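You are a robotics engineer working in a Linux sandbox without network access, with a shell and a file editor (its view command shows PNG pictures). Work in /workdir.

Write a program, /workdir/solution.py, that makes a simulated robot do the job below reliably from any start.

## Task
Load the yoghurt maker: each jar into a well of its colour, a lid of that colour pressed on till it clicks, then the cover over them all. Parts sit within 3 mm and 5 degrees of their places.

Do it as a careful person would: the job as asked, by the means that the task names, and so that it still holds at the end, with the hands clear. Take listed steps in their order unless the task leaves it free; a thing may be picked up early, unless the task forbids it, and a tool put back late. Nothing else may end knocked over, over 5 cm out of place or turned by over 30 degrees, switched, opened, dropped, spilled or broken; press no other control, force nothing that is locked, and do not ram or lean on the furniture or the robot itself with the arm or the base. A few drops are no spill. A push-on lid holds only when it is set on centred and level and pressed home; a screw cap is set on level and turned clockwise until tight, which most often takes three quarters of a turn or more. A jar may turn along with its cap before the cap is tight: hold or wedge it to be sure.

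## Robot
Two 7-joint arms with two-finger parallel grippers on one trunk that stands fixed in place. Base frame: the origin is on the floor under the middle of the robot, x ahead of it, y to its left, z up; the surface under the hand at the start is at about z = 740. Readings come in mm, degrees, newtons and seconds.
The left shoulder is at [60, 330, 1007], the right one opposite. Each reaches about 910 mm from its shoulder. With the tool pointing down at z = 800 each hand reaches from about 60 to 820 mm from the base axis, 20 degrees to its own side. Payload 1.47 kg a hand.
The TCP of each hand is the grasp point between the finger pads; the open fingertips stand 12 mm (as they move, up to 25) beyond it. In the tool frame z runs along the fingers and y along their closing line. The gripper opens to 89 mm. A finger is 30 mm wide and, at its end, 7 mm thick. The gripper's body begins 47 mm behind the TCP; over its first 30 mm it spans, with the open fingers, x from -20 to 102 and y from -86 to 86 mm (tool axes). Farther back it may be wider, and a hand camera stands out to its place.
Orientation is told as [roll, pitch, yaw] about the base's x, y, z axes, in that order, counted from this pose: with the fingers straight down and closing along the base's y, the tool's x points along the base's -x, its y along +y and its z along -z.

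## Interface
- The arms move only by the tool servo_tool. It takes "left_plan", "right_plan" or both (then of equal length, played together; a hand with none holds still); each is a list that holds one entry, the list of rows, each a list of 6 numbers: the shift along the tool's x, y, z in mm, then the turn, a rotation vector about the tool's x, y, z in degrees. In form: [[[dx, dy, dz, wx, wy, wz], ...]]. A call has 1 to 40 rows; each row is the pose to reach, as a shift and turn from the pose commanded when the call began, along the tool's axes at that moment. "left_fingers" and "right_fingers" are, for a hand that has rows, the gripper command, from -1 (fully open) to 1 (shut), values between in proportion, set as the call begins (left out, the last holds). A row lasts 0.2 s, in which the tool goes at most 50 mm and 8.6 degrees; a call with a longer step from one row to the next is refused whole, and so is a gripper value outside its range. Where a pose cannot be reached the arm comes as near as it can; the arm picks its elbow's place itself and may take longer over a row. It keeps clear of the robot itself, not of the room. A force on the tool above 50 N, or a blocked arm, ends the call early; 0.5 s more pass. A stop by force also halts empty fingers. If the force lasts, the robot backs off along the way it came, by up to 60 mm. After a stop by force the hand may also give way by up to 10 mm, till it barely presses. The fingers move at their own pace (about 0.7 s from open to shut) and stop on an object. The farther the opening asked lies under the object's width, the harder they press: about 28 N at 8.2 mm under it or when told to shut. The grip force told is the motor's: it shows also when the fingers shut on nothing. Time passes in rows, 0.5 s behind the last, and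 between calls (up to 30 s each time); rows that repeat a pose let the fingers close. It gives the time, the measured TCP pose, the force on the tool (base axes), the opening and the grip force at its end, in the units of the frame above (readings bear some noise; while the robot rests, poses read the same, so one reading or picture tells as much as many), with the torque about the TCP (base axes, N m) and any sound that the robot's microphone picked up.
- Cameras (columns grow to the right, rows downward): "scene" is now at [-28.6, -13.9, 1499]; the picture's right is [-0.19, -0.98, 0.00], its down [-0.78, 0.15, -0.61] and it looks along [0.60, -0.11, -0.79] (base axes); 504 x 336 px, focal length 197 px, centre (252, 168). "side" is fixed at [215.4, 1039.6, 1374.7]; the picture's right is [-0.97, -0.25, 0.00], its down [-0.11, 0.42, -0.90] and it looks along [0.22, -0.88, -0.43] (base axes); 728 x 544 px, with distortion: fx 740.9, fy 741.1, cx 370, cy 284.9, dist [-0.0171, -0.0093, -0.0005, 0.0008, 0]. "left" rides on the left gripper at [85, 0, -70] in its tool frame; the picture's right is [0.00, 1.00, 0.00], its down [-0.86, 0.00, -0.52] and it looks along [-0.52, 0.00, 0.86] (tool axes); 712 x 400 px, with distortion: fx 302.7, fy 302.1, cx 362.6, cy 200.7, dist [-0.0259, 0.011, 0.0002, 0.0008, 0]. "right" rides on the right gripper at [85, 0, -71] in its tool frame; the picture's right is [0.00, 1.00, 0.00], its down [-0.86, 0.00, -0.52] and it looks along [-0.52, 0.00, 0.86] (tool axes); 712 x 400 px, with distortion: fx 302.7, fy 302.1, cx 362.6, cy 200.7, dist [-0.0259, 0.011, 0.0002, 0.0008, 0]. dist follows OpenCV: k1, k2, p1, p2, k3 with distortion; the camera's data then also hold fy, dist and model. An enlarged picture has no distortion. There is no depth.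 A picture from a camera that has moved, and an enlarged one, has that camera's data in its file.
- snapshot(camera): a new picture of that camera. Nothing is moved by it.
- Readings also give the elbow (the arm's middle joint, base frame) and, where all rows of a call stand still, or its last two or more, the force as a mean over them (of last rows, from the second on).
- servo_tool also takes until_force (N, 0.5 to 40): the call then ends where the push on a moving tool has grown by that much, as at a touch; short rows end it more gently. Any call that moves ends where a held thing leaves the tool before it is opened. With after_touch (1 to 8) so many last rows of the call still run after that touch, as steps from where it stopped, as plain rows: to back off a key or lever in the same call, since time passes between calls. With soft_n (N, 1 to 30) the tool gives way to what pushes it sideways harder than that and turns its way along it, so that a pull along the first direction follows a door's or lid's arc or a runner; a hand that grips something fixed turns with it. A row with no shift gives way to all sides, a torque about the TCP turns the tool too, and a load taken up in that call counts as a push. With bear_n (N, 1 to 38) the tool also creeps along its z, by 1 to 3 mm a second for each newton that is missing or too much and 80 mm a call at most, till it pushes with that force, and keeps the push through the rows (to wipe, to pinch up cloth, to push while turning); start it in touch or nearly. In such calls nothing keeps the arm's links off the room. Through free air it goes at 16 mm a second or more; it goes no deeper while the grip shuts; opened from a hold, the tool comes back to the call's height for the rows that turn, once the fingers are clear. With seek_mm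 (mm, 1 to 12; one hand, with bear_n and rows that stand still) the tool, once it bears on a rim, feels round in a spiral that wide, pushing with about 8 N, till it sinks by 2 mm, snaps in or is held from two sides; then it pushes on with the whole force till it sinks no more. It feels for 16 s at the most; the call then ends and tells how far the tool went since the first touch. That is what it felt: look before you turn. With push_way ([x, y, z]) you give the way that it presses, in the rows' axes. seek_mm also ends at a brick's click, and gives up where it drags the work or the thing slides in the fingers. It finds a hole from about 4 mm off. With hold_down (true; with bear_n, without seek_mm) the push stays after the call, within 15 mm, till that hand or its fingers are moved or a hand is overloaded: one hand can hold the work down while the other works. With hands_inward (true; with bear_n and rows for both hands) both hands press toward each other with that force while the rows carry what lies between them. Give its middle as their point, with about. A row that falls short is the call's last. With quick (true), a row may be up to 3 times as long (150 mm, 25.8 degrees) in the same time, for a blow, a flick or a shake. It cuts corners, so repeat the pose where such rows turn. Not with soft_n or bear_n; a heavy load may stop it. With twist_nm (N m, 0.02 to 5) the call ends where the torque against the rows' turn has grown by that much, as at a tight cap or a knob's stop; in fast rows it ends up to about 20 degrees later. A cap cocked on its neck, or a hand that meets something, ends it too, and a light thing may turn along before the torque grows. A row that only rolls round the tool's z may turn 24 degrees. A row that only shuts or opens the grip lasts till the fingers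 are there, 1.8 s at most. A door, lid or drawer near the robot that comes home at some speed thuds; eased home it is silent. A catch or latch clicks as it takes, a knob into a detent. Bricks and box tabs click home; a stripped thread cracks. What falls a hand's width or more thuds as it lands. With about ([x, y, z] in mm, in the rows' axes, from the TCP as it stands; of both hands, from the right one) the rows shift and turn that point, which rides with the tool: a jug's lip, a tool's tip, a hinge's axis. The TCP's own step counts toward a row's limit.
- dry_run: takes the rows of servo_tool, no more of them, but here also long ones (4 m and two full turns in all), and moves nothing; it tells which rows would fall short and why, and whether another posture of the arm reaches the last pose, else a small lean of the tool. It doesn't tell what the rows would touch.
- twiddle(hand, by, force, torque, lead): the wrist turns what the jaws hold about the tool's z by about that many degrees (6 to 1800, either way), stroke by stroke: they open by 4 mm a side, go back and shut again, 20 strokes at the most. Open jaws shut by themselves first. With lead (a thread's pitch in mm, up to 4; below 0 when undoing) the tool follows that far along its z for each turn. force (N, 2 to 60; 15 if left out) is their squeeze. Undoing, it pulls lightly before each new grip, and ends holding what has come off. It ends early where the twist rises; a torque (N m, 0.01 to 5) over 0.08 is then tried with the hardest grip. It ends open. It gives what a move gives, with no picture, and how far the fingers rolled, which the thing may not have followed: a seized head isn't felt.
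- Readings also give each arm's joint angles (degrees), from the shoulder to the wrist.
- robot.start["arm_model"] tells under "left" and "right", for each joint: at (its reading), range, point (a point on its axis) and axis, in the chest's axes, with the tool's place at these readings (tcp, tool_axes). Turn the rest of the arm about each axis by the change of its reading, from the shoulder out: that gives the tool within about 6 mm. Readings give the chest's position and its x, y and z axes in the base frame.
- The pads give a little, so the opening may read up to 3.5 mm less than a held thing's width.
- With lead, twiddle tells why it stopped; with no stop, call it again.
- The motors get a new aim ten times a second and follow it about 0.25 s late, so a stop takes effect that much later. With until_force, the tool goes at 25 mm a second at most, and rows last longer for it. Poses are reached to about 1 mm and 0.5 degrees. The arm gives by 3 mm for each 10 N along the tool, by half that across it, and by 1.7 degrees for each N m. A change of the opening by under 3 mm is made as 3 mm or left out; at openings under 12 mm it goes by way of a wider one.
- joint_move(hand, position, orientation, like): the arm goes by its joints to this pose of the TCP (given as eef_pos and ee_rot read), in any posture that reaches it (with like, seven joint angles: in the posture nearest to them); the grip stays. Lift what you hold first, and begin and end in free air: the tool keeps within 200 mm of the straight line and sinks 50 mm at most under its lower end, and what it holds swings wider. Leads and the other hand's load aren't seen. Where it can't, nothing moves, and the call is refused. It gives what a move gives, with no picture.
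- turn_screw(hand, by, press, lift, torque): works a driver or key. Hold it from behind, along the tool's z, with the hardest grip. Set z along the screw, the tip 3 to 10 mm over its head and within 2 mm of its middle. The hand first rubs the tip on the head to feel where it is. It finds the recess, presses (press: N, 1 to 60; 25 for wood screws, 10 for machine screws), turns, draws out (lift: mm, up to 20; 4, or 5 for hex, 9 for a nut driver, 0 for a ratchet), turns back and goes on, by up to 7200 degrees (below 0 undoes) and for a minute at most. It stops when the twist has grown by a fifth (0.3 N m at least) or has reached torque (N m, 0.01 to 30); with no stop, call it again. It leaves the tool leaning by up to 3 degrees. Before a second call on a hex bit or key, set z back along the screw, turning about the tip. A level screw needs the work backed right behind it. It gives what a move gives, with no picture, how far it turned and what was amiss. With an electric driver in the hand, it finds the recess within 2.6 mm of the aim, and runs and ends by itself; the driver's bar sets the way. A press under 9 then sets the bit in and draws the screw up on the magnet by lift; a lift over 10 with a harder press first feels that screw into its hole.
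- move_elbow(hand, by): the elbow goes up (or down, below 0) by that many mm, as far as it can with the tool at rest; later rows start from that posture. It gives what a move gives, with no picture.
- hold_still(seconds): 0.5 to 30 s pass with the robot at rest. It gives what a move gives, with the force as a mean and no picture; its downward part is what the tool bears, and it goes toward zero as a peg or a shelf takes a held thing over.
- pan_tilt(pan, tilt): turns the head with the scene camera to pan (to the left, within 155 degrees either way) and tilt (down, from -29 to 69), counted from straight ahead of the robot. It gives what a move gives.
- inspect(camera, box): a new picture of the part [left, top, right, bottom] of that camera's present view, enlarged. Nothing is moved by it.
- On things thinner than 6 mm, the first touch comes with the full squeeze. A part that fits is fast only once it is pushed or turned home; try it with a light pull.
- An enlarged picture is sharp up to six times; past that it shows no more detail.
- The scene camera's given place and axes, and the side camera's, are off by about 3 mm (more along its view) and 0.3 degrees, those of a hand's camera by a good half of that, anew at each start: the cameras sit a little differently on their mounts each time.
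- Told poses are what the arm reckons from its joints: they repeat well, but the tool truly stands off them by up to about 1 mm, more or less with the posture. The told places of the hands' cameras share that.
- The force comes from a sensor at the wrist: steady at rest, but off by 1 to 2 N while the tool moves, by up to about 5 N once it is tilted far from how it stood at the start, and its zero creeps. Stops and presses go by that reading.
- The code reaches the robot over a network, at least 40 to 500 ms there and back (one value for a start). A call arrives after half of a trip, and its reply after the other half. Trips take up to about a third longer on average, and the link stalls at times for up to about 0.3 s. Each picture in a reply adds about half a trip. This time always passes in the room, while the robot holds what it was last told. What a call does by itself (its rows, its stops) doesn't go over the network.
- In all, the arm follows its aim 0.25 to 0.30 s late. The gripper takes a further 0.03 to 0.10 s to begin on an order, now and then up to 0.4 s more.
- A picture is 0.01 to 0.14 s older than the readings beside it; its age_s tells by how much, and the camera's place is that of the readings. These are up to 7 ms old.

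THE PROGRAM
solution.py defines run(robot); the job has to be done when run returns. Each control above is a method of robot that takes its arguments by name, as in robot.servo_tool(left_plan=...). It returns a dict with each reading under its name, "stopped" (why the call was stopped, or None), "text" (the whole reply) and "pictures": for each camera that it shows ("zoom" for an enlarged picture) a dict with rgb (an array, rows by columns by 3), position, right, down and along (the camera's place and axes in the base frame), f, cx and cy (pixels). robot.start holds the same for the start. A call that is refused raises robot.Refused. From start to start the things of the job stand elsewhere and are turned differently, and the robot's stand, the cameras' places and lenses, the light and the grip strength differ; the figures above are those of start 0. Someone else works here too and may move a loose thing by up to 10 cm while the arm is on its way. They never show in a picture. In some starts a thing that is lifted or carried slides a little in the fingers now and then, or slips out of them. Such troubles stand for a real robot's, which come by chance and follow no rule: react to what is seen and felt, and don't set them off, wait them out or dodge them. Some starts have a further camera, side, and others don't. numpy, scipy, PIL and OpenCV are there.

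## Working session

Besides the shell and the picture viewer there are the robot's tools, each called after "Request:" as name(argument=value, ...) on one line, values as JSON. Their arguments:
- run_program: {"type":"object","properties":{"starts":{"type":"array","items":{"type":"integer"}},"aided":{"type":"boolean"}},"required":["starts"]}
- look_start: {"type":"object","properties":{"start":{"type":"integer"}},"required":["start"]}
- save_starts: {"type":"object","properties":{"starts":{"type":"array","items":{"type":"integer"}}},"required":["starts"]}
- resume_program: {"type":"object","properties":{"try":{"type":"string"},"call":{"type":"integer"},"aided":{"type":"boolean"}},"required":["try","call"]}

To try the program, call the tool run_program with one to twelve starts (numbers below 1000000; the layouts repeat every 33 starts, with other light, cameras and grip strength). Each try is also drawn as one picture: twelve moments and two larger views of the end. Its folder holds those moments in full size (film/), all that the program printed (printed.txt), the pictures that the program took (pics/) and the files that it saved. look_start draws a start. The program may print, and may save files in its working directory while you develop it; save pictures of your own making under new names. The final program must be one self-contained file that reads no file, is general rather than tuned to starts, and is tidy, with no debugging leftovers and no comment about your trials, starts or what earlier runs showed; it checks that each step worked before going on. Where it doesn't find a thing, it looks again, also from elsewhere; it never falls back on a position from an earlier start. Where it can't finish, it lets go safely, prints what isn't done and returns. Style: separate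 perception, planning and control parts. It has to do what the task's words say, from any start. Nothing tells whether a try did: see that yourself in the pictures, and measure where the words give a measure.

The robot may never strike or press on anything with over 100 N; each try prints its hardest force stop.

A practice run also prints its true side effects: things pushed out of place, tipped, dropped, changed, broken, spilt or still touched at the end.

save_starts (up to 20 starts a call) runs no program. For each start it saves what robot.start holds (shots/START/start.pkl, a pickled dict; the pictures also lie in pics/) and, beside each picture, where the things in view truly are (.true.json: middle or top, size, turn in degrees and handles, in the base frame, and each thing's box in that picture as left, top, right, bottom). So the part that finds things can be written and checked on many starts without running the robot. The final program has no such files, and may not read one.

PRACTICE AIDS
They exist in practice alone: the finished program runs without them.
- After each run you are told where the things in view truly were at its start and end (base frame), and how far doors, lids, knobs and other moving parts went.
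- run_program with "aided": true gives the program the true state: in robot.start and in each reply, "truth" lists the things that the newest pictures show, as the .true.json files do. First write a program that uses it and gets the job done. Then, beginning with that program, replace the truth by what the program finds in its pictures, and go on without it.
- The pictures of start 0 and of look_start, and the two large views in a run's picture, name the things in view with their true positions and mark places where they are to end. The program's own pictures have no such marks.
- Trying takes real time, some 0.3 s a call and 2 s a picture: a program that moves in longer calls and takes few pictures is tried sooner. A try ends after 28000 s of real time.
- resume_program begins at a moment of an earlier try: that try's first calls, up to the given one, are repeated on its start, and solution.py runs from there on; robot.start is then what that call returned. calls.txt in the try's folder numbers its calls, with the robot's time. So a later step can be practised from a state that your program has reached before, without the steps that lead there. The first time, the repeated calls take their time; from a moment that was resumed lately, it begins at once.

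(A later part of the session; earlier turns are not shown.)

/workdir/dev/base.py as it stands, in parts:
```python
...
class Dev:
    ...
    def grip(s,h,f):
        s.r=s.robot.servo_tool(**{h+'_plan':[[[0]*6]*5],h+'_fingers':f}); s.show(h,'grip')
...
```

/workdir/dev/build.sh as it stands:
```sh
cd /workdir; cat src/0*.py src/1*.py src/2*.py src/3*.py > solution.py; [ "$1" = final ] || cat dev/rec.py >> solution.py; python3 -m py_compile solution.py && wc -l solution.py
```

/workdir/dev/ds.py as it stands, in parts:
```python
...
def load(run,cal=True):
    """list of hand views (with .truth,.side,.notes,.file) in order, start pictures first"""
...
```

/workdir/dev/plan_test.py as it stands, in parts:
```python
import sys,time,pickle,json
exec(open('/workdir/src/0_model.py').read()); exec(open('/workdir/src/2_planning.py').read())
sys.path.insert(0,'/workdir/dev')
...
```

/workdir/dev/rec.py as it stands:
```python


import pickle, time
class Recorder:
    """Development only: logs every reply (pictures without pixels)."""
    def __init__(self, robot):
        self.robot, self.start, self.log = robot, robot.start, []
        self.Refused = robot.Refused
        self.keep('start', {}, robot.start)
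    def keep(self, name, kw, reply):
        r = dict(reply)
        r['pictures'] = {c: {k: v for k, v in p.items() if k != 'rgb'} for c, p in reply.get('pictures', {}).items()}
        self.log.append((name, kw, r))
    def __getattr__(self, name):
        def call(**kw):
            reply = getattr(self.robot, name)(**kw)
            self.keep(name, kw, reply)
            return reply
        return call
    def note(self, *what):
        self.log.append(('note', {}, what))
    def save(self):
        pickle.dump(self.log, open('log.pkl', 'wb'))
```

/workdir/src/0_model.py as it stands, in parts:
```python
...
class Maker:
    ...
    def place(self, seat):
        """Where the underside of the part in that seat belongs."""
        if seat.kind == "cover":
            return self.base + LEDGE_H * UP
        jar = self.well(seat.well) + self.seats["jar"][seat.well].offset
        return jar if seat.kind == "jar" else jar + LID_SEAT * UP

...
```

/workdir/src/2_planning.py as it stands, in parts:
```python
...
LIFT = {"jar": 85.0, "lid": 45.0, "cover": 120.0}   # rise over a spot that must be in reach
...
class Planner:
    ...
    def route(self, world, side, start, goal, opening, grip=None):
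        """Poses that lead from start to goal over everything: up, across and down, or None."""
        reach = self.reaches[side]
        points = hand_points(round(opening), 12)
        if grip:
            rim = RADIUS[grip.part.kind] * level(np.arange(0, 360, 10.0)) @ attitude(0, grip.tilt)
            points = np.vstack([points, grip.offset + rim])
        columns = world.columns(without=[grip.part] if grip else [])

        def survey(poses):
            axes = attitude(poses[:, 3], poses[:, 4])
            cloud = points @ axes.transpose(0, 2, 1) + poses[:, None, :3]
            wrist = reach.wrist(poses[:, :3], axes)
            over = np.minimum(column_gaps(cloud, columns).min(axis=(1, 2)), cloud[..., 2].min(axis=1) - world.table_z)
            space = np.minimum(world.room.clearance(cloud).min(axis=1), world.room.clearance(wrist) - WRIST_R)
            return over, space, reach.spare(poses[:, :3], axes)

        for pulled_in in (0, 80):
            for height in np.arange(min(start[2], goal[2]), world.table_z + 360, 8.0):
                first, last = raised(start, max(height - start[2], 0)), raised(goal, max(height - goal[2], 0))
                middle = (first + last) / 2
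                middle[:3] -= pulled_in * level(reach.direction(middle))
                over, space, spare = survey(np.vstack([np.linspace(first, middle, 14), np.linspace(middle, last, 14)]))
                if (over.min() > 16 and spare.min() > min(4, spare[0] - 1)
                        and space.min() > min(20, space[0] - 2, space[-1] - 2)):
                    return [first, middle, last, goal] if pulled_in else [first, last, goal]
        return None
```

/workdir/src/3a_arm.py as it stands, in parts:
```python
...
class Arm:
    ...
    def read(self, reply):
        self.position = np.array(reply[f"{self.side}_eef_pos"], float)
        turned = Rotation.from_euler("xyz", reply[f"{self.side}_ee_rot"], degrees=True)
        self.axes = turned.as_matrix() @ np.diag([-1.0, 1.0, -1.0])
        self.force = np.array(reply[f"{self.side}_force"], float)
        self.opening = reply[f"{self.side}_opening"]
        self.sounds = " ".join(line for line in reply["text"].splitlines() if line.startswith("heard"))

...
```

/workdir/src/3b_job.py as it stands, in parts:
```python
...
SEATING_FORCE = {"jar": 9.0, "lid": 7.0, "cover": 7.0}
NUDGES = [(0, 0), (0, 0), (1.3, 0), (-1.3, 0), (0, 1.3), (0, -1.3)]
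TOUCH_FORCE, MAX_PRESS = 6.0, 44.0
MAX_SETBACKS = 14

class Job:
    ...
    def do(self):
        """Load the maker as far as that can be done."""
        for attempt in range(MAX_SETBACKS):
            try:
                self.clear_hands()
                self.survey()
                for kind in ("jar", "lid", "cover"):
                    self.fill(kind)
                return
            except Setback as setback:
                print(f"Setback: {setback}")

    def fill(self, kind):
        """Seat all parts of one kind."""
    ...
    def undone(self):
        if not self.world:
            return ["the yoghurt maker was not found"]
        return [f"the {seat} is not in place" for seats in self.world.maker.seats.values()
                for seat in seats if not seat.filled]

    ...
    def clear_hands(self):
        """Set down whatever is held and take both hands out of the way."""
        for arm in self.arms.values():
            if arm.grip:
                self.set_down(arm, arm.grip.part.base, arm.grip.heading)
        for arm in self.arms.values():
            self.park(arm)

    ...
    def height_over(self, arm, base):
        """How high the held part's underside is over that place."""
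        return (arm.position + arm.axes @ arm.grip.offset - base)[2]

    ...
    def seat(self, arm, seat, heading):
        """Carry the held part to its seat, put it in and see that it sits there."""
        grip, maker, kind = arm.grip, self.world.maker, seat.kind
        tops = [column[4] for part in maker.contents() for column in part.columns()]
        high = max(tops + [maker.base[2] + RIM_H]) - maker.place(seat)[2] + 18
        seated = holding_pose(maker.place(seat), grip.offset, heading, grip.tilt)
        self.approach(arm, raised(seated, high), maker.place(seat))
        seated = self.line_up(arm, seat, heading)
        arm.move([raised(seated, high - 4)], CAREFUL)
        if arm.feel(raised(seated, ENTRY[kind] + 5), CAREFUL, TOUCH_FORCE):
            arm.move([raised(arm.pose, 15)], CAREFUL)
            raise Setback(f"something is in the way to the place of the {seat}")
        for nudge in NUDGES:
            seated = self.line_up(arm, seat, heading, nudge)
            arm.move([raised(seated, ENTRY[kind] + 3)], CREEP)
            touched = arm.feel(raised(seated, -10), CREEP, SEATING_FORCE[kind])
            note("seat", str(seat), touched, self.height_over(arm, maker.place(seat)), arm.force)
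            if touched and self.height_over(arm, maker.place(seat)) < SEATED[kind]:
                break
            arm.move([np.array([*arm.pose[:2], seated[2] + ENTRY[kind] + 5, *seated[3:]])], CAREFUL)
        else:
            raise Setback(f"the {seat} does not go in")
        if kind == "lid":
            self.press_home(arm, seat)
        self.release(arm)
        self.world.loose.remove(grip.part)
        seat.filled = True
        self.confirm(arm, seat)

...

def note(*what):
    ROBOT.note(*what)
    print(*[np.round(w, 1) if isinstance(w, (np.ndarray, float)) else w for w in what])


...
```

View /workdir/runs/012_start99/film.png

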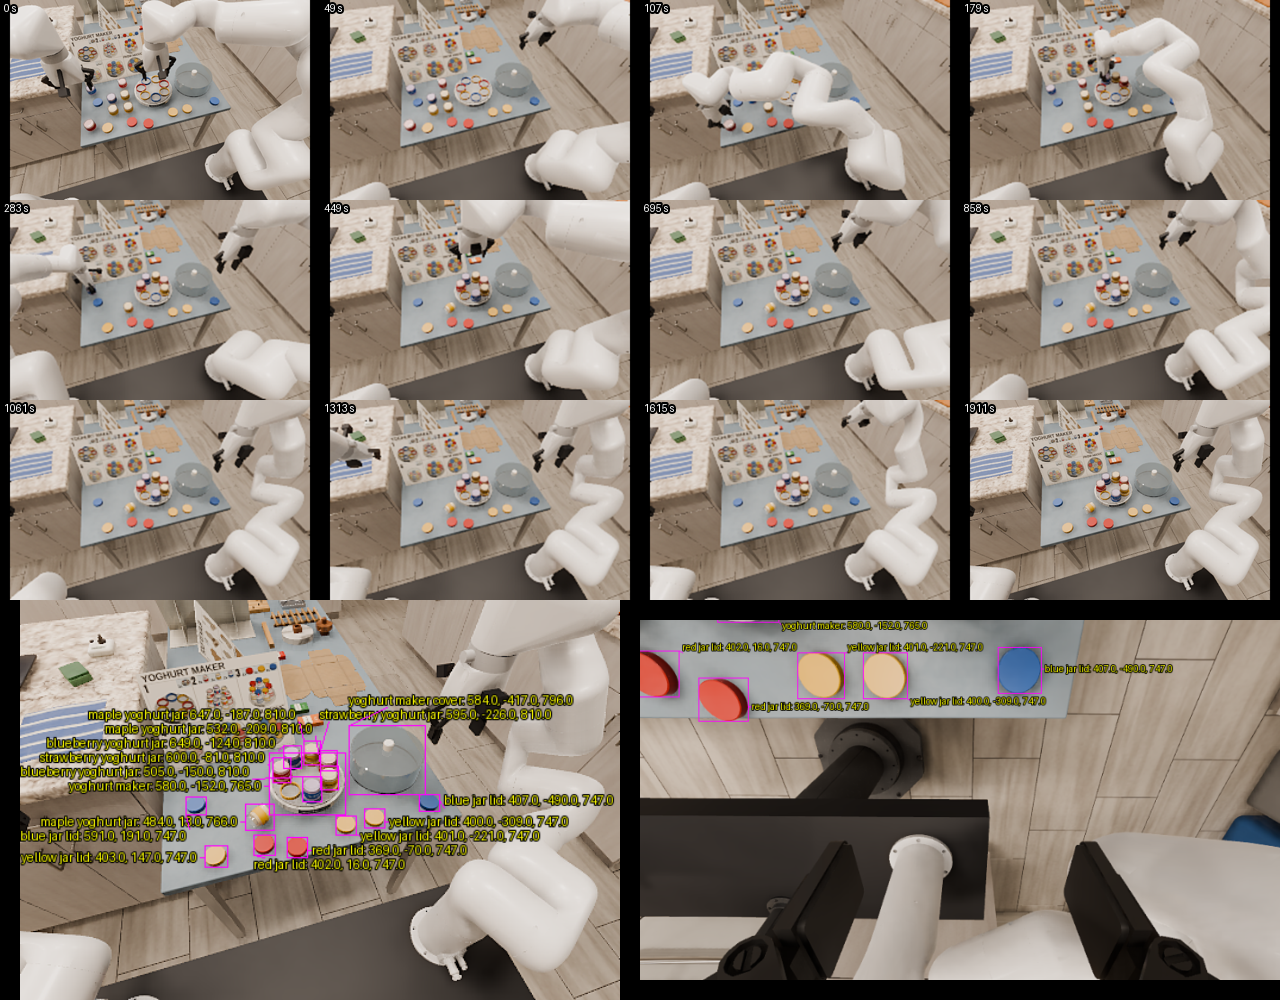

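```bash
cd /workdir; cat > dev/lg.py <<'E'
"""print a run's log compactly: lg.py run [from] [to]"""
import pickle,sys,glob,numpy as np
np.set_printoptions(precision=1,suppress=True,linewidth=200)
run=sys.argv[1]; a=int(sys.argv[2]) if len(sys.argv)>2 else 0; b=int(sys.argv[3]) if len(sys.argv)>3 else 10**6
L=pickle.load(open(run+'/log.pkl','rb')); files=sorted(f for f in glob.glob(run+'/pics/*.png') if '/000_' not in f); pi=0; ci=0
for i,(n,k,r) in enumerate(L):
    if n not in('note','start'): ci+=1
    f=None
    if n in('snapshot','inspect'): f=files[pi].split('/')[-1] if pi<len(files) else '?'; pi+=1
    if not a<=ci<=b: continue
    if n=='note': print('   note',*[np.round(w,1) if isinstance(w,(np.ndarray,float)) else w for w in r]); continue
    if f: print(ci,n,k['camera'],f); continue
    s=k.get('hand') or ('left' if 'left_plan' in k else 'right')
    rows=k.get(s+'_plan',[[]])[0]
    extra={q:(round(v,2) if isinstance(v,float) else v) for q,v in k.items() if not q.endswith('_plan')}
    heard=[l for l in r['text'].splitlines() if l.startswith('heard')]
    print(ci,n[:5],s[0],len(rows),extra,'t',r.get('time_s'),np.array(r[s+'_eef_pos']),np.array(r[s+'_ee_rot']),'F',np.array(r[s+'_force']),'o',r[s+'_opening'],'g',r[s+'_grip_force'],(r.get('stopped') or '')[:70],*heard)
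E
python3 dev/lg.py runs/012_start99 > /tmp/l.txt; grep -n "note" /tmp/l.txt; n=$(grep -n "note" /tmp/l.txt | tail -1 | cut -d: -f1); sed -n "$((n-16)),$((n+26))p" /tmp/l.txt
```

```text
45:   note seat yellow jar of well 6 True -1.2 [-0.2  0.1  0.2]
65:   note seat red jar of well 5 True -2.2 [-0.3 -0.3  0.8]
85:   note seat blue jar of well 0 True 1.7 [0.7 0.8 0.6]
106:   note seat yellow jar of well 4 True -1.6 [-0.3  0.   0.5]
127:   note seat red jar of well 1 True 1.8 [-0.5  0.5  0.3]
147:   note seat blue jar of well 3 True 0.6 [-0.3  0.3  0.3]
125 snapshot left 102_right.png
126 servo l 13 {'left_fingers': -0.46} t 276.4 [681.1 218.8 841.4] [  0.1   0.1 114.9] F [ 0.1 -0.3 -0.2] o 64.7 g 0.1 
127 snapshot left 1031_right.png
128 servo l 4 {} t 278.8 [681.9 220.  837.1] [  0.1   0.1 114.9] F [ 0.  -0.3 -0.3] o 64.7 g 0.1 
129 servo l 14 {'until_force': 6.0} t 282.6 [681.4 220.2 791.4] [  0.1   0.1 114.9] F [ 0.  -0.5 -0.3] o 64.7 g 0.2 
130 snapshot left 1033_right.png
131 servo l 4 {'left_fingers': 1.0} t 285.1 [681.4 220.1 791.5] [  0.1   0.1 114.9] F [ 0.3 -0.5 -0.3] o 51.6 g 27.9 
132 snapshot left 1035_right.png
133 servo l 7 {} t 288.4 [681.6 220.2 903.7] [  0.1   0.1 114.9] F [-0.2  0.  -2. ] o 51.6 g 27.8 
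134 servo l 20 {} t 293.3 [ 503.4 -150.   911.5] [ -0.2  -0.1 132.6] F [-0.3 -0.3 -1.8] o 51.6 g 27.8 
135 snapshot left 1038_left.png
136 servo l 4 {} t 295.7 [ 503.8 -148.7  906.8] [ -0.2  -0.2 132.6] F [ 0.2 -0.3 -1.8] o 51.6 g 27.9 
137 servo l 18 {'until_force': 6.0} t 300.2 [ 504.5 -148.6  846.4] [  0.2   0.1 132.6] F [-0.1 -0.2 -1.9] o 51.6 g 28.0 
138 snapshot left 1040_left.png
139 servo l 5 {} t 302.8 [ 503.1 -148.7  843.3] [ -0.2  -0.2 132.6] F [-0.1 -0.1 -2. ] o 51.6 g 28.0 
140 servo l 23 {'until_force': 9.0} t 307.6 [ 503.9 -149.4  829.4] [  0.1   0.1 132.6] F [-0.3  0.3  0.3] o 51.6 g 27.7 stopped in row 19 (left hand): the force on the tool changed by as muc
   note seat blue jar of well 3 True 0.6 [-0.3  0.3  0.3]
141 servo l 4 {'left_fingers': -0.35} t 309.3 [ 503.1 -148.6  829.4] [ -0.4  -0.2 132.6] F [ 0.2 -0.1 -0.2] o 60.0 g 0.0 
142 servo l 6 {} t 311.4 [ 503.2 -148.8  841.3] [ -0.4  -0.2 132.6] F [ 0.2 -0.1 -0.3] o 60.0 g 0.0 
143 servo l 4 {} t 313.1 [ 503.1 -149.3  879.4] [ -0.4  -0.2 132.6] F [ 0.1 -0.2 -0.3] o 60.0 g 0.0 
144 snapshot left 1042_left.png
145 servo l 21 {} t 319.5 [ 358.1  421.  1076.4] [   0.2    0.1 -179.7] F [ 0.1 -0.2 -0.4] o 60.0 g 0.1 
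146 servo r 15 {'right_fingers': -0.46} t 323.4 [485.4  17.5 841.8] [   0.     0.1 -140.9] F [ 0.2 -0.2  0. ] o 65.2 g 0.1 
147 snapshot right 1044_left.png
148 servo r 4 {} t 325.8 [486.5  16.7 837.2] [   0.     0.1 -140.9] F [ 0.  -0.1  0.3] o 65.2 g 0.0 
149 servo r 14 {'until_force': 6.0} t 329.5 [486.2  17.2 791.2] [   0.     0.1 -140.9] F [ 0.2 -0.1  0.3] o 65.2 g 0.0 
150 snapshot right 1046_left.png
151 servo r 4 {'right_fingers': 1.0} t 331.8 [486.2  17.2 791.4] [   0.1   -0.1 -140.9] F [-0.3 -0.2  0.4] o 51.9 g 27.9 
152 snapshot right 1048_left.png
153 servo r 4 {} t 334.2 [486.3  17.6 823.3] [   0.2   -0.1 -140.9] F [-0.1  0.  -1.4] o 51.9 g 27.2 
154 servo r 9 {} t 336.3 [523.1 -72.7 895.8] [   0.4    0.2 -150.8] F [0.1 0.2 0. ] o 0.0 g 14.6 stopped in row 6 (right hand): the held thing left the tool; the comma
155 servo r 16 {} t 340.4 [ 359.6 -419.8 1077.5] [ -0.1   0.2 180. ] F [0.1 0.3 0. ] o 0.0 g 15.7 
156 servo l 10 {'left_fingers': -1.0} t 343.4 [ 618.6  301.2 1074. ] [   0.2   40.  -179.6] F [ 0.1  0.  -0.3] o 88.7 g 0.1 
157 snapshot left 1051_right.png
158 servo l 5 {'left_fingers': -1.0} t 345.9 [ 619.9  191.8 1074.4] [   0.2   40.  -179.6] F [-0.2  0.1 -0.3] o 88.7 g 0.1 
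159 snapshot left 1053_right.png
160 servo l 7 {'left_fingers': -1.0} t 348.8 [ 619.8   11.4 1075.1] [   0.1   40.  -179.6] F [-0.2 -0.2 -0.3] o 88.7 g 0.1 
161 snapshot left 1055_right.png
162 servo l 5 {'left_fingers': -1.0} t 351.4 [ 519.3   10.7 1074.9] [   0.2   20.  -179.8] F [ 0.  -0.2 -0.2] o 88.7 g 0.1 
163 snapshot left 1057_right.png
164 servo l 7 {'left_fingers': -1.0} t 354.3 [ 519.2  191.5 1074.5] [   0.2   20.  -179.8] F [ 0.  -0.2 -0.4] o 88.7 g 0.0 
165 snapshot left 1059_right.png
166 servo l 5 {'left_fingers': -1.0} t 356.8 [ 518.7  302.1 1074.3] [   0.3   20.  -179.8] F [ 0.1 -0.4 -0.5] o 88.7 g 0.1 
```

```bash
cd /workdir; sed -i "s#files=sorted(f for f in glob.glob(run+'/pics/\*.png') if '/000_' not in f)#files=sorted((f for f in glob.glob(run+'/pics/*.png') if '/000_' not in f),key=lambda f:int(f.split('/')[-1].split('_')[0]))#" dev/lg.py dev/ds.py; python3 dev/lg.py runs/012_start99 146 170 | cut -c1-220; sed -n 150,160p runs/012_start99/calls.txt; python3 - <<'E'
import pickle
L=pickle.load(open('/workdir/runs/012_start99/log.pkl','rb'))
L=[l for l in L if l[0]!='note']
for i in (152,153,154,155,157,161,163):
    n,k,r=L[i]
    print(i,n,[ (t['name'],t['centre'],t.get('tilt'),t.get('yaw')) for t in r.get('truth',[]) if 'maple' in t['name'] and t['centre'][1]>-50] )
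print(L[154][2]['text'])
print(L[154][1])
print([t for t in L[163][2]['truth'] if 'maple' in t['name']])
E
```

```text
146 servo r 15 {'right_fingers': -0.46} t 323.4 [485.4  17.5 841.8] [   0.     0.1 -140.9] F [ 0.2 -0.2  0. ] o 65.2 g 0.1 
147 snapshot right 181_right.png
148 servo r 4 {} t 325.8 [486.5  16.7 837.2] [   0.     0.1 -140.9] F [ 0.  -0.1  0.3] o 65.2 g 0.0 
149 servo r 14 {'until_force': 6.0} t 329.5 [486.2  17.2 791.2] [   0.     0.1 -140.9] F [ 0.2 -0.1  0.3] o 65.2 g 0.0 
150 snapshot right 184_right.png
151 servo r 4 {'right_fingers': 1.0} t 331.8 [486.2  17.2 791.4] [   0.1   -0.1 -140.9] F [-0.3 -0.2  0.4] o 51.9 g 27.9 
152 snapshot right 186_right.png
153 servo r 4 {} t 334.2 [486.3  17.6 823.3] [   0.2   -0.1 -140.9] F [-0.1  0.  -1.4] o 51.9 g 27.2 
154 servo r 9 {} t 336.3 [523.1 -72.7 895.8] [   0.4    0.2 -150.8] F [0.1 0.2 0. ] o 0.0 g 14.6 stopped in row 6 (right hand): the held thing left the tool; the comma
155 servo r 16 {} t 340.4 [ 359.6 -419.8 1077.5] [ -0.1   0.2 180. ] F [0.1 0.3 0. ] o 0.0 g 15.7 
156 servo l 10 {'left_fingers': -1.0} t 343.4 [ 618.6  301.2 1074. ] [   0.2   40.  -179.6] F [ 0.1  0.  -0.3] o 88.7 g 0.1 
157 snapshot left 192_left.png
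158 servo l 5 {'left_fingers': -1.0} t 345.9 [ 619.9  191.8 1074.4] [   0.2   40.  -179.6] F [-0.2  0.1 -0.3] o 88.7 g 0.1 
159 snapshot left 194_left.png
160 servo l 7 {'left_fingers': -1.0} t 348.8 [ 619.8   11.4 1075.1] [   0.1   40.  -179.6] F [-0.2 -0.2 -0.3] o 88.7 g 0.1 
161 snapshot left 196_left.png
162 servo l 5 {'left_fingers': -1.0} t 351.4 [ 519.3   10.7 1074.9] [   0.2   20.  -179.8] F [ 0.  -0.2 -0.2] o 88.7 g 0.1 
163 snapshot left 198_left.png
164 servo l 7 {'left_fingers': -1.0} t 354.3 [ 519.2  191.5 1074.5] [   0.2   20.  -179.8] F [ 0.  -0.2 -0.4] o 88.7 g 0.0 
165 snapshot left 200_left.png
166 servo l 5 {'left_fingers': -1.0} t 356.8 [ 518.7  302.1 1074.3] [   0.3   20.  -179.8] F [ 0.1 -0.4 -0.5] o 88.7 g 0.1 
167 snapshot left 202_left.png
168 servo l 8 {} t 359.9 [ 358.2  420.6 1076.3] [   0.1    0.1 -180. ] F [ 0.2 -0.2 -0.3] o 88.7 g 0.1 
169 servo r 9 {'right_fingers': -1.0} t 362.6 [ 620.3 -449.7 1075. ] [   0.3   39.7 -179.7] F [0.2 0.2 0.1] o 88.7 g 0.0 
170 snapshot right 206_right.png
150 329.9 s snapshot
151 331.8 s servo_tool
152 332.2 s snapshot
153 334.2 s servo_tool
154 336.3 s servo_tool
155 340.4 s servo_tool
156 343.4 s servo_tool
157 343.8 s snapshot
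158 345.9 s servo_tool
159 346.2 s snapshot
160 348.8 s servo_tool
152 snapshot [('maple yoghurt jar', [487.0, 18.0, 772.0], 0, -95.0)]
153 servo_tool [('maple yoghurt jar', [486.0, 18.0, 804.0], 0, -95.0)]
154 servo_tool [('maple yoghurt jar', [484.0, 13.0, 766.0], 90, -150.0)]
155 servo_tool [('maple yoghurt jar', [484.0, 13.0, 766.0], 90, -150.0)]
157 snapshot [('maple yoghurt jar', [484.0, 13.0, 766.0], 90, -150.0)]
161 snapshot [('maple yoghurt jar', [484.0, 13.0, 766.0], 90, -150.0)]
163 snapshot [('maple yoghurt jar', [484.0, 13.0, 766.0], 90, -150.0)]
time_s: 336.3
left_eef_pos: [358.6, 420.6, 1076.0]
left_ee_rot: [0.2, 0.0, -179.8]
left_force: [0.2, -0.3, -0.2]
left_moment: [0.06, 0.03, -0.01]
left_opening: 60.0
left_grip_force: 0.1
left_joint angles: [-2.6, -33.1, -10.5, 128.5, -5.6, 84.2, -10.6]
left_elbow: [-56.9, 334.0, 1281.0]
right_eef_pos: [523.1, -72.7, 895.8]
right_ee_rot: [0.4, 0.2, -150.8]
right_force: [0.1, 0.2, 0.0]
right_moment: [-0.03, 0.01, 0.0]
right_opening: 0.0
right_grip_force: 14.6
right_joint angles: [39.5, 15.7, -11.2, 109.7, 3.2, 54.8, -2.3]
right_elbow: [165.8, -255.9, 1274.9]
right joints allow a turn about the tool's z of: [210.0, -180.0]
chest position: [0.0, 0.1, 1007.1]
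chest axes: [[1.0, 0.0, 0.0], [0.0, 1.0, 0.0], [0.0, 0.0, 1.0]]
head pan, tilt: [-15.8, 53.5]
stopped in row 6 (right hand): the held thing left the tool; the commanded pose is now the measured one
{'right_plan': [[[-4.797453919514647, 16.263469464309907, -12.457339273449817, 0.0015633472444156126, 0.007729316438234023, 1.7827419727470302], [-9.594907839029338, 32.52693892861978, -24.914678546899633, 0.002886179589438018, 0.015454890795154082, 3.565484156407153], [-14.392361758543988, 48.790408392929685, -37.37201782034945, 0.003968497019735976, 0.02317297978150591, 5.348226534743011], [-19.189815678058675, 65.05387785723956, -49.82935709379938, 0.00481029951996762, 0.030879837690985054, 7.130969091496244], [-23.987269597573327, 81.31734732154946, -62.28669636724919, 0.00541158707478117, 0.03857171518878511, 8.913711810377013], [-28.784723517087976, 97.58081678585937, -74.74403564069901, 0.005772359668819847, 0.046244858096628746, 10.69645467505345], [-33.58217743660262, 113.84428625016928, -87.20137491414883, 0.005892617286731, 0.05389550617309893, 12.479197669140955], [-33.58217743660262, 113.84428625016928, -87.20137491414883, 0.005892617286731, 0.05389550617309893, 12.479197669140955], [-33.58217743660262, 113.84428625016928, -87.20137491414883, 0.005892617286731, 0.05389550617309893, 12.479197669140955]]]}
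[{'name': 'maple yoghurt jar', 'centre': [532.0, -209.0, 810.0], 'size': [52.0, 52.0, 64.0], 'yaw': -88.0, 'tilt': 0, 'foot_top_z': [778.0, 842.0]}, {'name': 'maple yoghurt jar', 'centre': [484.0, 13.0, 766.0], 'size': [52.0, 52.0, 64.0], 'yaw': -150.0, 'tilt': 90, 'foot_top_z': [730.0, 803.0]}, {'name': 'maple yoghurt jar', 'centre': [647.0, -187.0, 810.0], 'size': [52.0, 52.0, 64.0], 'yaw': -139.0, 'tilt': 0, 'foot_top_z': [778.0, 842.0]}]
```

```bash
cd /workdir; python3 - <<'E'
import re
p='src/3b_job.py'; s=open(p).read()
s=s.replace('''        for attempt in range(MAX_SETBACKS):
            try:
                self.clear_hands()
                self.survey()
                for kind in ("jar", "lid", "cover"):
                    self.fill(kind)
                return
            except Setback as setback:
                print(f"Setback: {setback}")
''','''        fruitless = 0
        while fruitless < MAX_FRUITLESS:
            left_to_do = self.undone()
            try:
                self.clear_hands()
                self.survey()
                for kind in ("jar", "lid", "cover"):
                    self.fill(kind)
                return
            except Setback as setback:
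                note(f"Setback: {setback}")
            fruitless = fruitless + 1 if self.undone() == left_to_do else 0
''').replace("MAX_SETBACKS = 14","MAX_FRUITLESS = 2")
s=s.replace('''            note("seat", str(seat), touched, self.height_over(arm, maker.place(seat)), arm.force)''','''            note("seat", str(seat), touched, self.height_over(arm, maker.place(seat)), arm.force, quiet=nudge is NUDGES[0])''')
s=s.replace('''def note(*what):
    ROBOT.note(*what)
    print(''','''def note(*what, quiet=False):
    ROBOT.note(*what)
    if not quiet: print(''')
s=s.replace("NUDGES = [(0, 0), (0, 0),","NUDGES = [(0, 0), (0.0, 0.01),")
open(p,'w').write(s)
p='src/2_planning.py'; s=open(p).read()
s=s.replace('''            for height in np.arange(min(start[2], goal[2]), world.table_z + 360, 8.0):''','''            for height in np.arange(max(min(start[2], goal[2]), min(goal[2], start[2] + LIFT[grip.part.kind]) if grip else 0), world.table_z + 360, 8.0):''')
open(p,'w').write(s)
E
sh dev/build.sh
```

```text
1422 solution.py
```

Request:
run_program(starts=[1,2,3,4], aided=true)

```text
start 1: the program ran to its end; ended at 503 s after 279 calls; force stops 0; side effects: none; picture: runs/013_start1/film.png
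truly, at the start (base frame, mm): yoghurt maker middle [630.0, -90.0, 765.0], turned -90.0 degrees; blueberry yoghurt jar middle [461.0, 277.0, 772.0], turned 166.0 degrees; maple yoghurt jar middle [714.0, 90.0, 772.0], turned -75.0 degrees; strawberry yoghurt jar middle [550.0, 244.0, 772.0], turned -154.0 degrees; maple yoghurt jar middle [559.0, 73.0, 772.0], turned -2.0 degrees; blueberry yoghurt jar middle [645.0, 272.0, 772.0], turned 89.0 degrees; strawberry yoghurt jar middle [627.0, 160.0, 772.0], turned 19.0 degrees; maple yoghurt jar middle [531.0, 162.0, 772.0], turned -171.0 degrees; yoghurt maker cover middle [695.0, -384.0, 796.0], turned 33.0 degrees; blue jar lid middle [443.0, -11.0, 747.0], turned -13.0 degrees; yellow jar lid middle [470.0, -279.0, 747.0], turned 11.0 degrees; red jar lid middle [446.0, -90.0, 747.0], turned 4.0 degrees; yellow jar lid middle [414.0, 185.0, 747.0], turned 24.0 degrees; blue jar lid middle [463.0, -442.0, 747.0], turned 16.0 degrees; red jar lid middle [464.0, 74.0, 747.0], turned 178.0 degrees; yellow jar lid middle [463.0, -196.0, 747.0], turned -12.0 degrees
truly, at the end (base frame, mm): yoghurt maker middle [630.0, -90.0, 765.0], turned -90.0 degrees; blueberry yoghurt jar middle [698.0, -57.0, 810.0], turned 133.0 degrees; maple yoghurt jar middle [584.0, -149.0, 810.0], turned -98.0 degrees; strawberry yoghurt jar middle [646.0, -16.0, 810.0], turned -175.0 degrees; maple yoghurt jar middle [698.0, -122.0, 810.0], turned 12.0 degrees; blueberry yoghurt jar middle [556.0, -90.0, 810.0], turned 30.0 degrees; strawberry yoghurt jar middle [647.0, -162.0, 810.0], turned -6.0 degrees; maple yoghurt jar middle [584.0, -31.0, 810.0], turned 172.0 degrees; yoghurt maker cover middle [695.0, -384.0, 796.0], turned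 33.0 degrees; blue jar lid middle [443.0, -11.0, 747.0], turned -13.0 degrees; yellow jar lid middle [470.0, -279.0, 747.0], turned 11.0 degrees; red jar lid middle [446.0, -90.0, 747.0], turned 4.0 degrees; yellow jar lid middle [414.0, 185.0, 747.0], turned 24.0 degrees; blue jar lid middle [463.0, -442.0, 747.0], turned 16.0 degrees; red jar lid middle [647.0, -162.0, 839.0], turned 148.0 degrees; yellow jar lid middle [463.0, -196.0, 747.0], turned -12.0 degrees
Setback: the left arm fell short of its goal
press True [-8.  -3.7 18.8] [ 0.5  0.1 -1.5]
Setback: the yellow lid is no longer where it was
Setback: the blue lid is no longer where it was
Setback: the red lid is no longer where it was
Not done: the blue lid of well 0 is not in place
Not done: the red lid of well 1 is not in place
Not done: the yellow lid of well 2 is not in place
Not done: the blue lid of well 3 is not in place
Not done: the yellow lid of well 4 is not in place
Not done: the yellow lid of well 6 is not in place
Not done: the cover is not in place

start 2: the program ran to its end; ended at 415 s after 208 calls; force stops 0; side effects: none; picture: runs/013_start2/film.png
truly, at the start (base frame, mm): yoghurt maker middle [639.0, -189.0, 765.0], turned -90.0 degrees; blueberry yoghurt jar middle [449.0, 146.0, 772.0], turned -6.0 degrees; maple yoghurt jar middle [731.0, -11.0, 772.0], turned -16.0 degrees; strawberry yoghurt jar middle [522.0, 176.0, 772.0], turned 99.0 degrees; maple yoghurt jar middle [631.0, -28.0, 772.0], turned -88.0 degrees; blueberry yoghurt jar middle [717.0, 181.0, 772.0], turned 106.0 degrees; strawberry yoghurt jar middle [641.0, 79.0, 772.0], turned 163.0 degrees; maple yoghurt jar middle [639.0, 165.0, 772.0], turned 96.0 degrees; yoghurt maker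 cover middle [690.0, -459.0, 796.0], turned -81.0 degrees; blue jar lid middle [440.0, -51.0, 747.0], turned 1.0 degrees; yellow jar lid middle [456.0, -404.0, 747.0], turned 103.0 degrees; red jar lid middle [449.0, -177.0, 747.0], turned -24.0 degrees; yellow jar lid middle [536.0, 82.0, 747.0], turned -152.0 degrees; blue jar lid middle [474.0, -516.0, 747.0], turned -109.0 degrees; red jar lid middle [524.0, -16.0, 747.0], turned -141.0 degrees; yellow jar lid middle [442.0, -288.0, 747.0], turned 3.0 degrees
truly, at the end (base frame, mm): yoghurt maker middle [639.0, -189.0, 765.0], turned -90.0 degrees; blueberry yoghurt jar middle [449.0, 146.0, 772.0], turned -6.0 degrees; maple yoghurt jar middle [706.0, -222.0, 810.0], turned -32.0 degrees; strawberry yoghurt jar middle [522.0, 176.0, 772.0], turned 99.0 degrees; maple yoghurt jar middle [593.0, -247.0, 810.0], turned -142.0 degrees; blueberry yoghurt jar middle [716.0, 181.0, 772.0], turned 105.0 degrees; strawberry yoghurt jar middle [657.0, -262.0, 810.0], turned 134.0 degrees; maple yoghurt jar middle [593.0, -130.0, 810.0], turned 41.0 degrees; yoghurt maker cover middle [690.0, -459.0, 796.0], turned -81.0 degrees; blue jar lid middle [440.0, -51.0, 747.0], turned 1.0 degrees; yellow jar lid middle [456.0, -404.0, 747.0], turned 103.0 degrees; red jar lid middle [449.0, -177.0, 747.0], turned -24.0 degrees; yellow jar lid middle [536.0, 82.0, 747.0], turned -152.0 degrees; blue jar lid middle [474.0, -516.0, 747.0], turned -109.0 degrees; red jar lid middle [524.0, -16.0, 747.0], turned -141.0 degrees; yellow jar lid middle [442.0, -288.0, 747.0], turned 3.0 degrees
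Setback: the right arm fell short of its goal
Setback: the right arm fell short of its goal
Setback: the blue jar is no longer where it was
Setback: the left arm fell short of its goal
Setback: the left arm fell short of its goal
Not done: the blue jar of well 0 is not in place
Not done: the red jar of well 1 is not in place
Not done: the blue jar of well 3 is not in place
Not done: the blue lid of well 0 is not in place
Not done: the red lid of well 1 is not in place
Not done: the yellow lid of well 2 is not in place
Not done: the blue lid of well 3 is not in place
Not done: the yellow lid of well 4 is not in place
Not done: the red lid of well 5 is not in place
Not done: the yellow lid of well 6 is not in place
Not done: the cover is not in place

start 3: the program ran to its end; ended at 702 s after 460 calls; force stops 0; side effects: none; picture: runs/013_start3/film.png
truly, at the start (base frame, mm): yoghurt maker middle [573.0, -242.0, 765.0], turned -90.0 degrees; blueberry yoghurt jar middle [647.0, -61.0, 772.0], turned -132.0 degrees; maple yoghurt jar middle [517.0, 66.0, 772.0], turned 97.0 degrees; strawberry yoghurt jar middle [469.0, 171.0, 772.0], turned -60.0 degrees; maple yoghurt jar middle [382.0, 100.0, 772.0], turned 58.0 degrees; blueberry yoghurt jar middle [656.0, 123.0, 772.0], turned 52.0 degrees; strawberry yoghurt jar middle [654.0, 27.0, 772.0], turned -70.0 degrees; maple yoghurt jar middle [561.0, -18.0, 772.0], turned -76.0 degrees; yoghurt maker cover middle [643.0, -538.0, 796.0], turned 25.0 degrees; blue jar lid middle [402.0, -158.0, 747.0], turned -3.0 degrees; yellow jar lid middle [392.0, -418.0, 747.0], turned -32.0 degrees; red jar lid middle [381.0, -245.0, 747.0], turned -143.0 degrees; yellow jar lid middle [410.0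, 19.0, 747.0], turned 1.0 degrees; blue jar lid middle [418.0, -553.0, 747.0], turned -52.0 degrees; red jar lid middle [452.0, -60.0, 747.0], turned 4.0 degrees; yellow jar lid middle [412.0, -325.0, 747.0], turned 0.0 degrees
truly, at the end (base frame, mm): yoghurt maker middle [573.0, -242.0, 765.0], turned -90.0 degrees; blueberry yoghurt jar middle [641.0, -210.0, 810.0], turned -105.0 degrees; maple yoghurt jar middle [640.0, -274.0, 810.0], turned 62.0 degrees; strawberry yoghurt jar middle [589.0, -169.0, 810.0], turned -114.0 degrees; maple yoghurt jar middle [525.0, -301.0, 810.0], turned -3.0 degrees; blueberry yoghurt jar middle [646.0, 59.0, 766.0], turned -11.0 degrees; strawberry yoghurt jar middle [589.0, -315.0, 810.0], turned -99.0 degrees; maple yoghurt jar middle [528.0, -183.0, 810.0], turned -90.0 degrees; yoghurt maker cover middle [643.0, -538.0, 796.0], turned 25.0 degrees; blue jar lid middle [402.0, -158.0, 747.0], turned -3.0 degrees; yellow jar lid middle [392.0, -418.0, 747.0], turned -32.0 degrees; red jar lid middle [381.0, -245.0, 747.0], turned -143.0 degrees; yellow jar lid middle [410.0, 19.0, 747.0], turned 1.0 degrees; blue jar lid middle [418.0, -553.0, 747.0], turned -52.0 degrees; red jar lid middle [452.0, -60.0, 747.0], turned 4.0 degrees; yellow jar lid middle [412.0, -325.0, 747.0], turned 0.0 degrees
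Setback: the blue jar slipped out of the fingers
Setback: the yellow jar slipped out of the fingers
Setback: the left arm fell short of its goal
Setback: no jar for the places left is in sight and in reach
Setback: no jar for the places left is in sight and in reach
Setback: no jar for the places left is in sight and in reach
Not done: the blue jar of well 3 is not in place
Not done: the blue lid of well 0 is not in place
Not done: the red lid of well 1 is not in place
Not done: the yellow lid of well 2 is not in place
Not done: the blue lid of well 3 is not in place
Not done: the yellow lid of well 4 is not in place
Not done: the red lid of well 5 is not in place
Not done: the yellow lid of well 6 is not in place
Not done: the cover is not in place

start 4: the program crashed; ended at 791 s after 424 calls; force stops 0; side effects: yogurt lid is still touched; picture: runs/013_start4/film.png
truly, at the start (base frame, mm): yoghurt maker middle [580.0, -90.0, 765.0], turned -90.0 degrees; blueberry yoghurt jar middle [609.0, 83.0, 772.0], turned 29.0 degrees; maple yoghurt jar middle [573.0, 189.0, 772.0], turned 63.0 degrees; strawberry yoghurt jar middle [381.0, 170.0, 772.0], turned -47.0 degrees; maple yoghurt jar middle [509.0, 94.0, 772.0], turned 101.0 degrees; blueberry yoghurt jar middle [551.0, 269.0, 772.0], turned 90.0 degrees; strawberry yoghurt jar middle [667.0, 186.0, 772.0], turned -56.0 degrees; maple yoghurt jar middle [475.0, 205.0, 772.0], turned 84.0 degrees; yoghurt maker cover middle [676.0, -407.0, 796.0], turned -75.0 degrees; blue jar lid middle [409.0, -13.0, 747.0], turned -3.0 degrees; yellow jar lid middle [433.0, -275.0, 747.0], turned 62.0 degrees; red jar lid middle [412.0, -90.0, 747.0], turned 0.0 degrees; yellow jar lid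 middle [410.0, 296.0, 747.0], turned 41.0 degrees; blue jar lid middle [432.0, -394.0, 747.0], turned -161.0 degrees; red jar lid middle [408.0, 79.0, 747.0], turned 32.0 degrees; yellow jar lid middle [402.0, -186.0, 747.0], turned -1.0 degrees
truly, at the end (base frame, mm): yoghurt maker middle [580.0, -90.0, 765.0], turned -90.0 degrees; blueberry yoghurt jar middle [647.0, -57.0, 810.0], turned -32.0 degrees; maple yoghurt jar middle [533.0, -148.0, 810.0], turned 34.0 degrees; strawberry yoghurt jar middle [596.0, -163.0, 810.0], turned -87.0 degrees; maple yoghurt jar middle [648.0, -124.0, 810.0], turned 88.0 degrees; blueberry yoghurt jar middle [506.0, -91.0, 810.0], turned 56.0 degrees; strawberry yoghurt jar middle [598.0, -17.0, 810.0], turned -76.0 degrees; maple yoghurt jar middle [533.0, -32.0, 810.0], turned 80.0 degrees; yoghurt maker cover middle [676.0, -407.0, 796.0], turned -75.0 degrees; blue jar lid middle [415.0, -19.0, 797.0], turned 0.0 degrees; yellow jar lid middle [533.0, -32.0, 839.0], turned 88.0 degrees; red jar lid middle [596.0, -163.0, 839.0], turned -27.0 degrees; yellow jar lid middle [533.0, -148.0, 839.0], turned 2.0 degrees; blue jar lid middle [506.0, -91.0, 839.0], turned -74.0 degrees; red jar lid middle [400.0, 73.0, 747.0], turned 35.0 degrees; yellow jar lid middle [648.0, -124.0, 839.0], turned 30.0 degrees
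Setback: the blue jar is no longer where it was
Setback: the right arm fell short of its goal
press True [-7.3  0.1 24.1] [  2.6   2.8 -23.7]
Setback: the red lid slipped out of the fingers
press True [-6.7 -4.3 19.1] [ 0.8  0.8 -3.3]
press True [-4.6  3.5 18. ] [ 0.5 -0.9 -4.6]
press True [-7.  -1.7 20.5] [ 1.7  0.8 -8.6]
press True [-8.3 -4.9 21.2] [ 0.9  1.2 -4.5]
press False [-3.   1.3 21.5] [  2.5  -2.1 -22.4]
Setback: the blue lid of well 0 does not click
Setback: something is in the way of setting the blue lid down
Setback: something is in the way of setting the blue lid down
Traceback (most recent call last):
  File "solution.py", line 1395, in run
    job.clear_hands()
    ~~~~~~~~~~~~~~~^^
  File "solution.py", line 1206, in clear_hands
    self.set_down(arm, arm.grip.part.base, arm.grip.heading)
    ~~~~~~~~~~~~~^^^^^^^^^^^^^^^^^^^^^^^^^^^^^^^^^^^^^^^^^^^
  File "solution.py", line 1317, in set_down
    raise Setback(f"something is in the way of setting the {grip.part} down")
<run_path>.Setback: something is in the way of setting the blue lid down
```

```bash
cd /workdir; for r in 1 2 3 4; do echo == $r; python3 dev/lg.py runs/013_start$r > /tmp/l$r.txt; grep -B2 "fell short" /tmp/l$r.txt | cut -c1-200; done; python3 - <<'E'
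import pickle
import numpy as np
for run in (1,2,3,4):
    L=pickle.load(open(f'/workdir/runs/013_start{run}/log.pkl','rb'))
    for i,l in enumerate(L):
        if l[0]=='note' and 'fell short' in l[2][0]:
            s='left' if 'left' in l[2][0] else 'right'
            t=L[i-1][2]['text'].splitlines()
            print(run,i,[x for x in t if s in x and ('joint' in x or 'elbow' in x)],t[-1], L[i-2][2].get(s+'_joint angles'))
E
```

```text
== 1
146 snapshot left 175_left.png
147 servo l 20 {} t 286.1 [ 359.7  421.7 1072.9] [  0.2   0.1 179.8] F [ 0.1 -0.3  0.1] o 60.0 g 0.0 
   note Setback: the left arm fell short of its goal
== 2
88 servo l 21 {} t 183.3 [ 358.4  420.5 1078.4] [   0.1    0.1 -179.9] F [0.2 0.  0.5] o 60.8 g 0.0 
89 servo r 18 {'right_fingers': -0.46} t 187.8 [445.1 144.2 843.6] [  -0.2    0.  -129.2] F [-0.1 -0.2 -0.1] o 64.8 g 0.1 
   note Setback: the right arm fell short of its goal
--
103 servo l 8 {} t 210.9 [ 358.5  420.  1078.1] [ -0.1   0.1 179.8] F [0.3 0.1 0.4] o 88.8 g 0.0 
104 servo r 9 {'right_fingers': -1.0} t 213.6 [ 623.8 -448.8 1076.1] [   0.1   39.8 -179.7] F [0.  0.2 0.1] o 88.8 g 0.0 
   note Setback: the right arm fell short of its goal
--
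197 snapshot left 234_left.png
198 servo l 10 {} t 388.8 [ 701.2 -150.2  839.8] [  0.4  38.9 123.3] F [-4.8  4.7  6.5] o 51.3 g 27.8 
   note Setback: the left arm fell short of its goal
199 servo l 5 {} t 390.8 [ 701.4 -151.6  882.3] [ -0.1  38.5 123. ] F [-0.2  0.1 -1.2] o 51.3 g 27.8 
   note Setback: the left arm fell short of its goal
== 3
222 snapshot left 258_left.png
223 servo l 7 {'left_fingers': -1.0} t 372.8 [ 616.4    7.9 1073.4] [  0.   39.6 179.5] F [-0.6 -0.4  0.1] o 88.9 g 0.0 
   note Setback: the left arm fell short of its goal
== 4
154 servo l 20 {} t 300.2 [ 360.8  419.4 1077.3] [  0.1  -0.3 179.8] F [-0.2 -0.3  0.1] o 60.0 g 0.1 
155 servo r 19 {'right_fingers': -0.46} t 304.8 [474.9 208.4 842.9] [  -0.1    0.7 -127.7] F [ 0.2 -0.2 -0.1] o 65.7 g 0.1 
   note Setback: the right arm fell short of its goal
1 154 ['left_joint angles: [-1.7, -33.1, -11.3, 128.9, -5.9, 83.6, -10.8]', 'left_elbow: [-57.1, 337.0, 1280.9]', "left joints allow a turn about the tool's z of: [240.0, -270.0]"] head pan, tilt: [-8.3, 52.2] None
2 93 ['right_joint angles: [45.1, 34.5, 7.2, 90.0, -4.7, 55.8, 2.9]', 'right_elbow: [203.1, -177.0, 1219.0]', "right joints allow a turn about the tool's z of: [200.0, -200.0]"] head pan, tilt: [-12.8, 52.0] [13.0, -34.7, -21.4, 127.3, -12.0, 85.9, -4.2]
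2 109 ['right_joint angles: [24.4, -7.5, -36.6, 122.4, 10.2, 25.1, -21.5]', 'right_elbow: [76.1, -357.0, 1302.8]', "right joints allow a turn about the tool's z of: [200.0, -200.0]"] head pan, tilt: [-12.8, 52.0] [12.3, -34.6, -20.6, 127.5, -11.5, 85.3, -4.2]
2 207 ['left_joint angles: [4.4, 70.0, 51.6, 65.9, -50.9, 28.0, -3.0]', 'left_elbow: [342.0, 267.0, 1076.1]', "left joints allow a turn about the tool's z of: [180.0, -230.0]"] head pan, tilt: [-12.8, 52.0] NoneTraceback (most recent call last):
  File "<stdin>", line 9, in <module>
AttributeError: 'tuple' object has no attribute 'get'
```

```bash
cd /workdir; python3 dev/lg.py runs/013_start2 104 210 | grep -v "left_fingers': -1.0\|right_fingers': -1.0" | tail -52 | cut -c1-200
```

```text
150 servo l 19 {'left_fingers': -0.46} t 302.0 [710.4 177.4 843.7] [  -0.1   34.6 -132.5] F [-0.2  0.4  0.5] o 64.8 g 0.0 
151 snapshot left 184_left.png
152 servo l 4 {} t 304.0 [709.7 172.7 839.3] [  -0.4   35.1 -132.7] F [-0.2  0.3  0.5] o 64.8 g 0.1 
153 servo l 14 {'until_force': 6.0} t 307.7 [710.5 173.1 793.4] [  -0.4   35.  -132.7] F [-0.3  0.5  0.2] o 64.8 g 0.0 
154 snapshot left 187_left.png
   note Setback: the blue jar is no longer where it was
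155 servo l 20 {} t 313.6 [ 360.1  422.1 1076.3] [  0.2  -0.1 179.9] F [-0.3  0.2  0.4] o 64.8 g 0.1 
157 snapshot left 191_left.png
159 snapshot left 193_left.png
161 snapshot left 195_left.png
163 snapshot left 197_left.png
165 snapshot left 199_left.png
167 snapshot left 201_left.png
168 servo l 8 {} t 331.5 [ 359.8  422.1 1076. ] [  0.2   0.1 179.6] F [0.1 0.4 0.4] o 88.8 g 0.1 
170 snapshot right 205_right.png
172 snapshot right 207_right.png
174 snapshot right 209_right.png
176 snapshot right 211_right.png
178 snapshot right 213_right.png
179 servo r 7 {} t 347.4 [ 361.2 -419.6 1078.6] [  0.3  -0.1 179.9] F [0.  0.5 0.4] o 88.8 g 0.1 
180 servo l 19 {'left_fingers': -0.46} t 356.0 [710.5 176.1 843. ] [   0.2   34.8 -132.9] F [-0.3  0.3  0.1] o 64.8 g 0.0 
181 snapshot left 217_left.png
182 servo l 4 {} t 358.1 [709.8 173.  840. ] [   0.2   34.8 -132.9] F [-0.1  0.5  0.5] o 64.8 g 0.1 
183 servo l 14 {'until_force': 6.0} t 361.7 [709.7 173.2 794.3] [   0.2   34.8 -132.9] F [-0.1  0.5  0.5] o 64.8 g 0.0 
184 snapshot left 220_left.png
185 servo l 3 {} t 363.6 [710.7 175.1 793.7] [  -0.3   34.6 -133.1] F [0.1 0.5 0.4] o 64.8 g 0.1 
186 servo l 4 {'left_fingers': 1.0} t 365.7 [710.6 174.9 793.7] [  -0.6   35.  -132.8] F [-0.6  0.5  0.2] o 51.3 g 28.2 
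187 snapshot left 223_left.png
188 servo l 6 {} t 368.2 [711.1 175.1 878.2] [   0.    34.6 -132.5] F [-0.1  0.5 -1.2] o 51.3 g 27.2 
189 servo l 21 {} t 373.3 [ 701.3 -147.9  903.1] [  0.5  38.5 123.2] F [ 0.1  0.2 -1.3] o 51.3 g 27.3 
190 snapshot left 226_left.png
191 servo l 3 {} t 375.2 [ 700.3 -150.3  900.6] [  0.1  38.7 123.4] F [ 0.   0.4 -1.2] o 51.3 g 28.0 
192 servo l 18 {'until_force': 6.0} t 379.7 [ 701.  -150.5  839.8] [  0.1  38.7 123.4] F [-0.3  0.5 -0.8] o 51.3 g 28.0 
193 snapshot left 230_left.png
194 servo l 3 {} t 381.6 [ 701.1 -150.7  840.3] [  0.5  38.3 123.2] F [-0.1  0.2 -1.3] o 51.3 g 27.2 
195 servo l 23 {'until_force': 9.0} t 384.0 [ 700.6 -149.5  838.6] [  0.   37.9 123. ] F [-1.   1.6 -0.4] o 51.3 g 27.5 stopped in row 8 (left hand): the force on the tool changed by as much
   note seat blue jar of well 0 True 12.9 [-1.   1.6 -0.4]
196 servo l 3 {} t 385.4 [ 700.6 -150.2  842.5] [  0.   38.9 123. ] F [-0.1  0.4 -1.1] o 51.3 g 27.3 
197 snapshot left 234_left.png
198 servo l 10 {} t 388.8 [ 701.2 -150.2  839.8] [  0.4  38.9 123.3] F [-4.8  4.7  6.5] o 51.3 g 27.8 
   note Setback: the left arm fell short of its goal
199 servo l 5 {} t 390.8 [ 701.4 -151.6  882.3] [ -0.1  38.5 123. ] F [-0.2  0.1 -1.2] o 51.3 g 27.8 
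   note Setback: the left arm fell short of its goal
200 servo l 3 {} t 392.4 [ 701.2 -151.9  896.9] [  0.   38.5 123. ] F [-0.2  0.  -1.4] o 51.3 g 27.5 
201 servo l 26 {} t 398.4 [710.6 174.1 832.8] [   0.1   38.4 -132.6] F [ 0.1  0.4 -1.3] o 51.3 g 27.6 
202 snapshot left 240_left.png
203 servo l 12 {'until_force': 6.0} t 402.2 [709.6 172.7 795.6] [   0.    38.5 -132.7] F [ 0.   0.3 -1.3] o 51.3 g 27.5 
204 servo l 13 {'until_force': 6.0} t 404.2 [709.6 173.  794.6] [   0.    38.4 -132.6] F [-0.1  0.4  0.6] o 51.3 g 27.7 stopped in row 6 (left hand): the force on the tool changed by as much
205 servo l 4 {'left_fingers': -0.35} t 406.1 [709.6 173.  794.6] [   0.    38.4 -132.7] F [-0.2  0.2  0.2] o 60.5 g 0.1 
206 servo l 6 {} t 408.1 [709.4 172.9 806.1] [   0.    38.4 -132.6] F [0.  0.3 0.3] o 60.5 g 0.1 
207 servo l 4 {} t 409.8 [709.1 172.8 844.5] [   0.    38.4 -132.7] F [0.  0.3 0.5] o 60.5 g 0.1 
208 servo l 19 {} t 414.6 [ 359.6  419.3 1077.2] [ -0.3   0.1 179.8] F [-0.1  0.   0.4] o 60.5 g 0.0 
```

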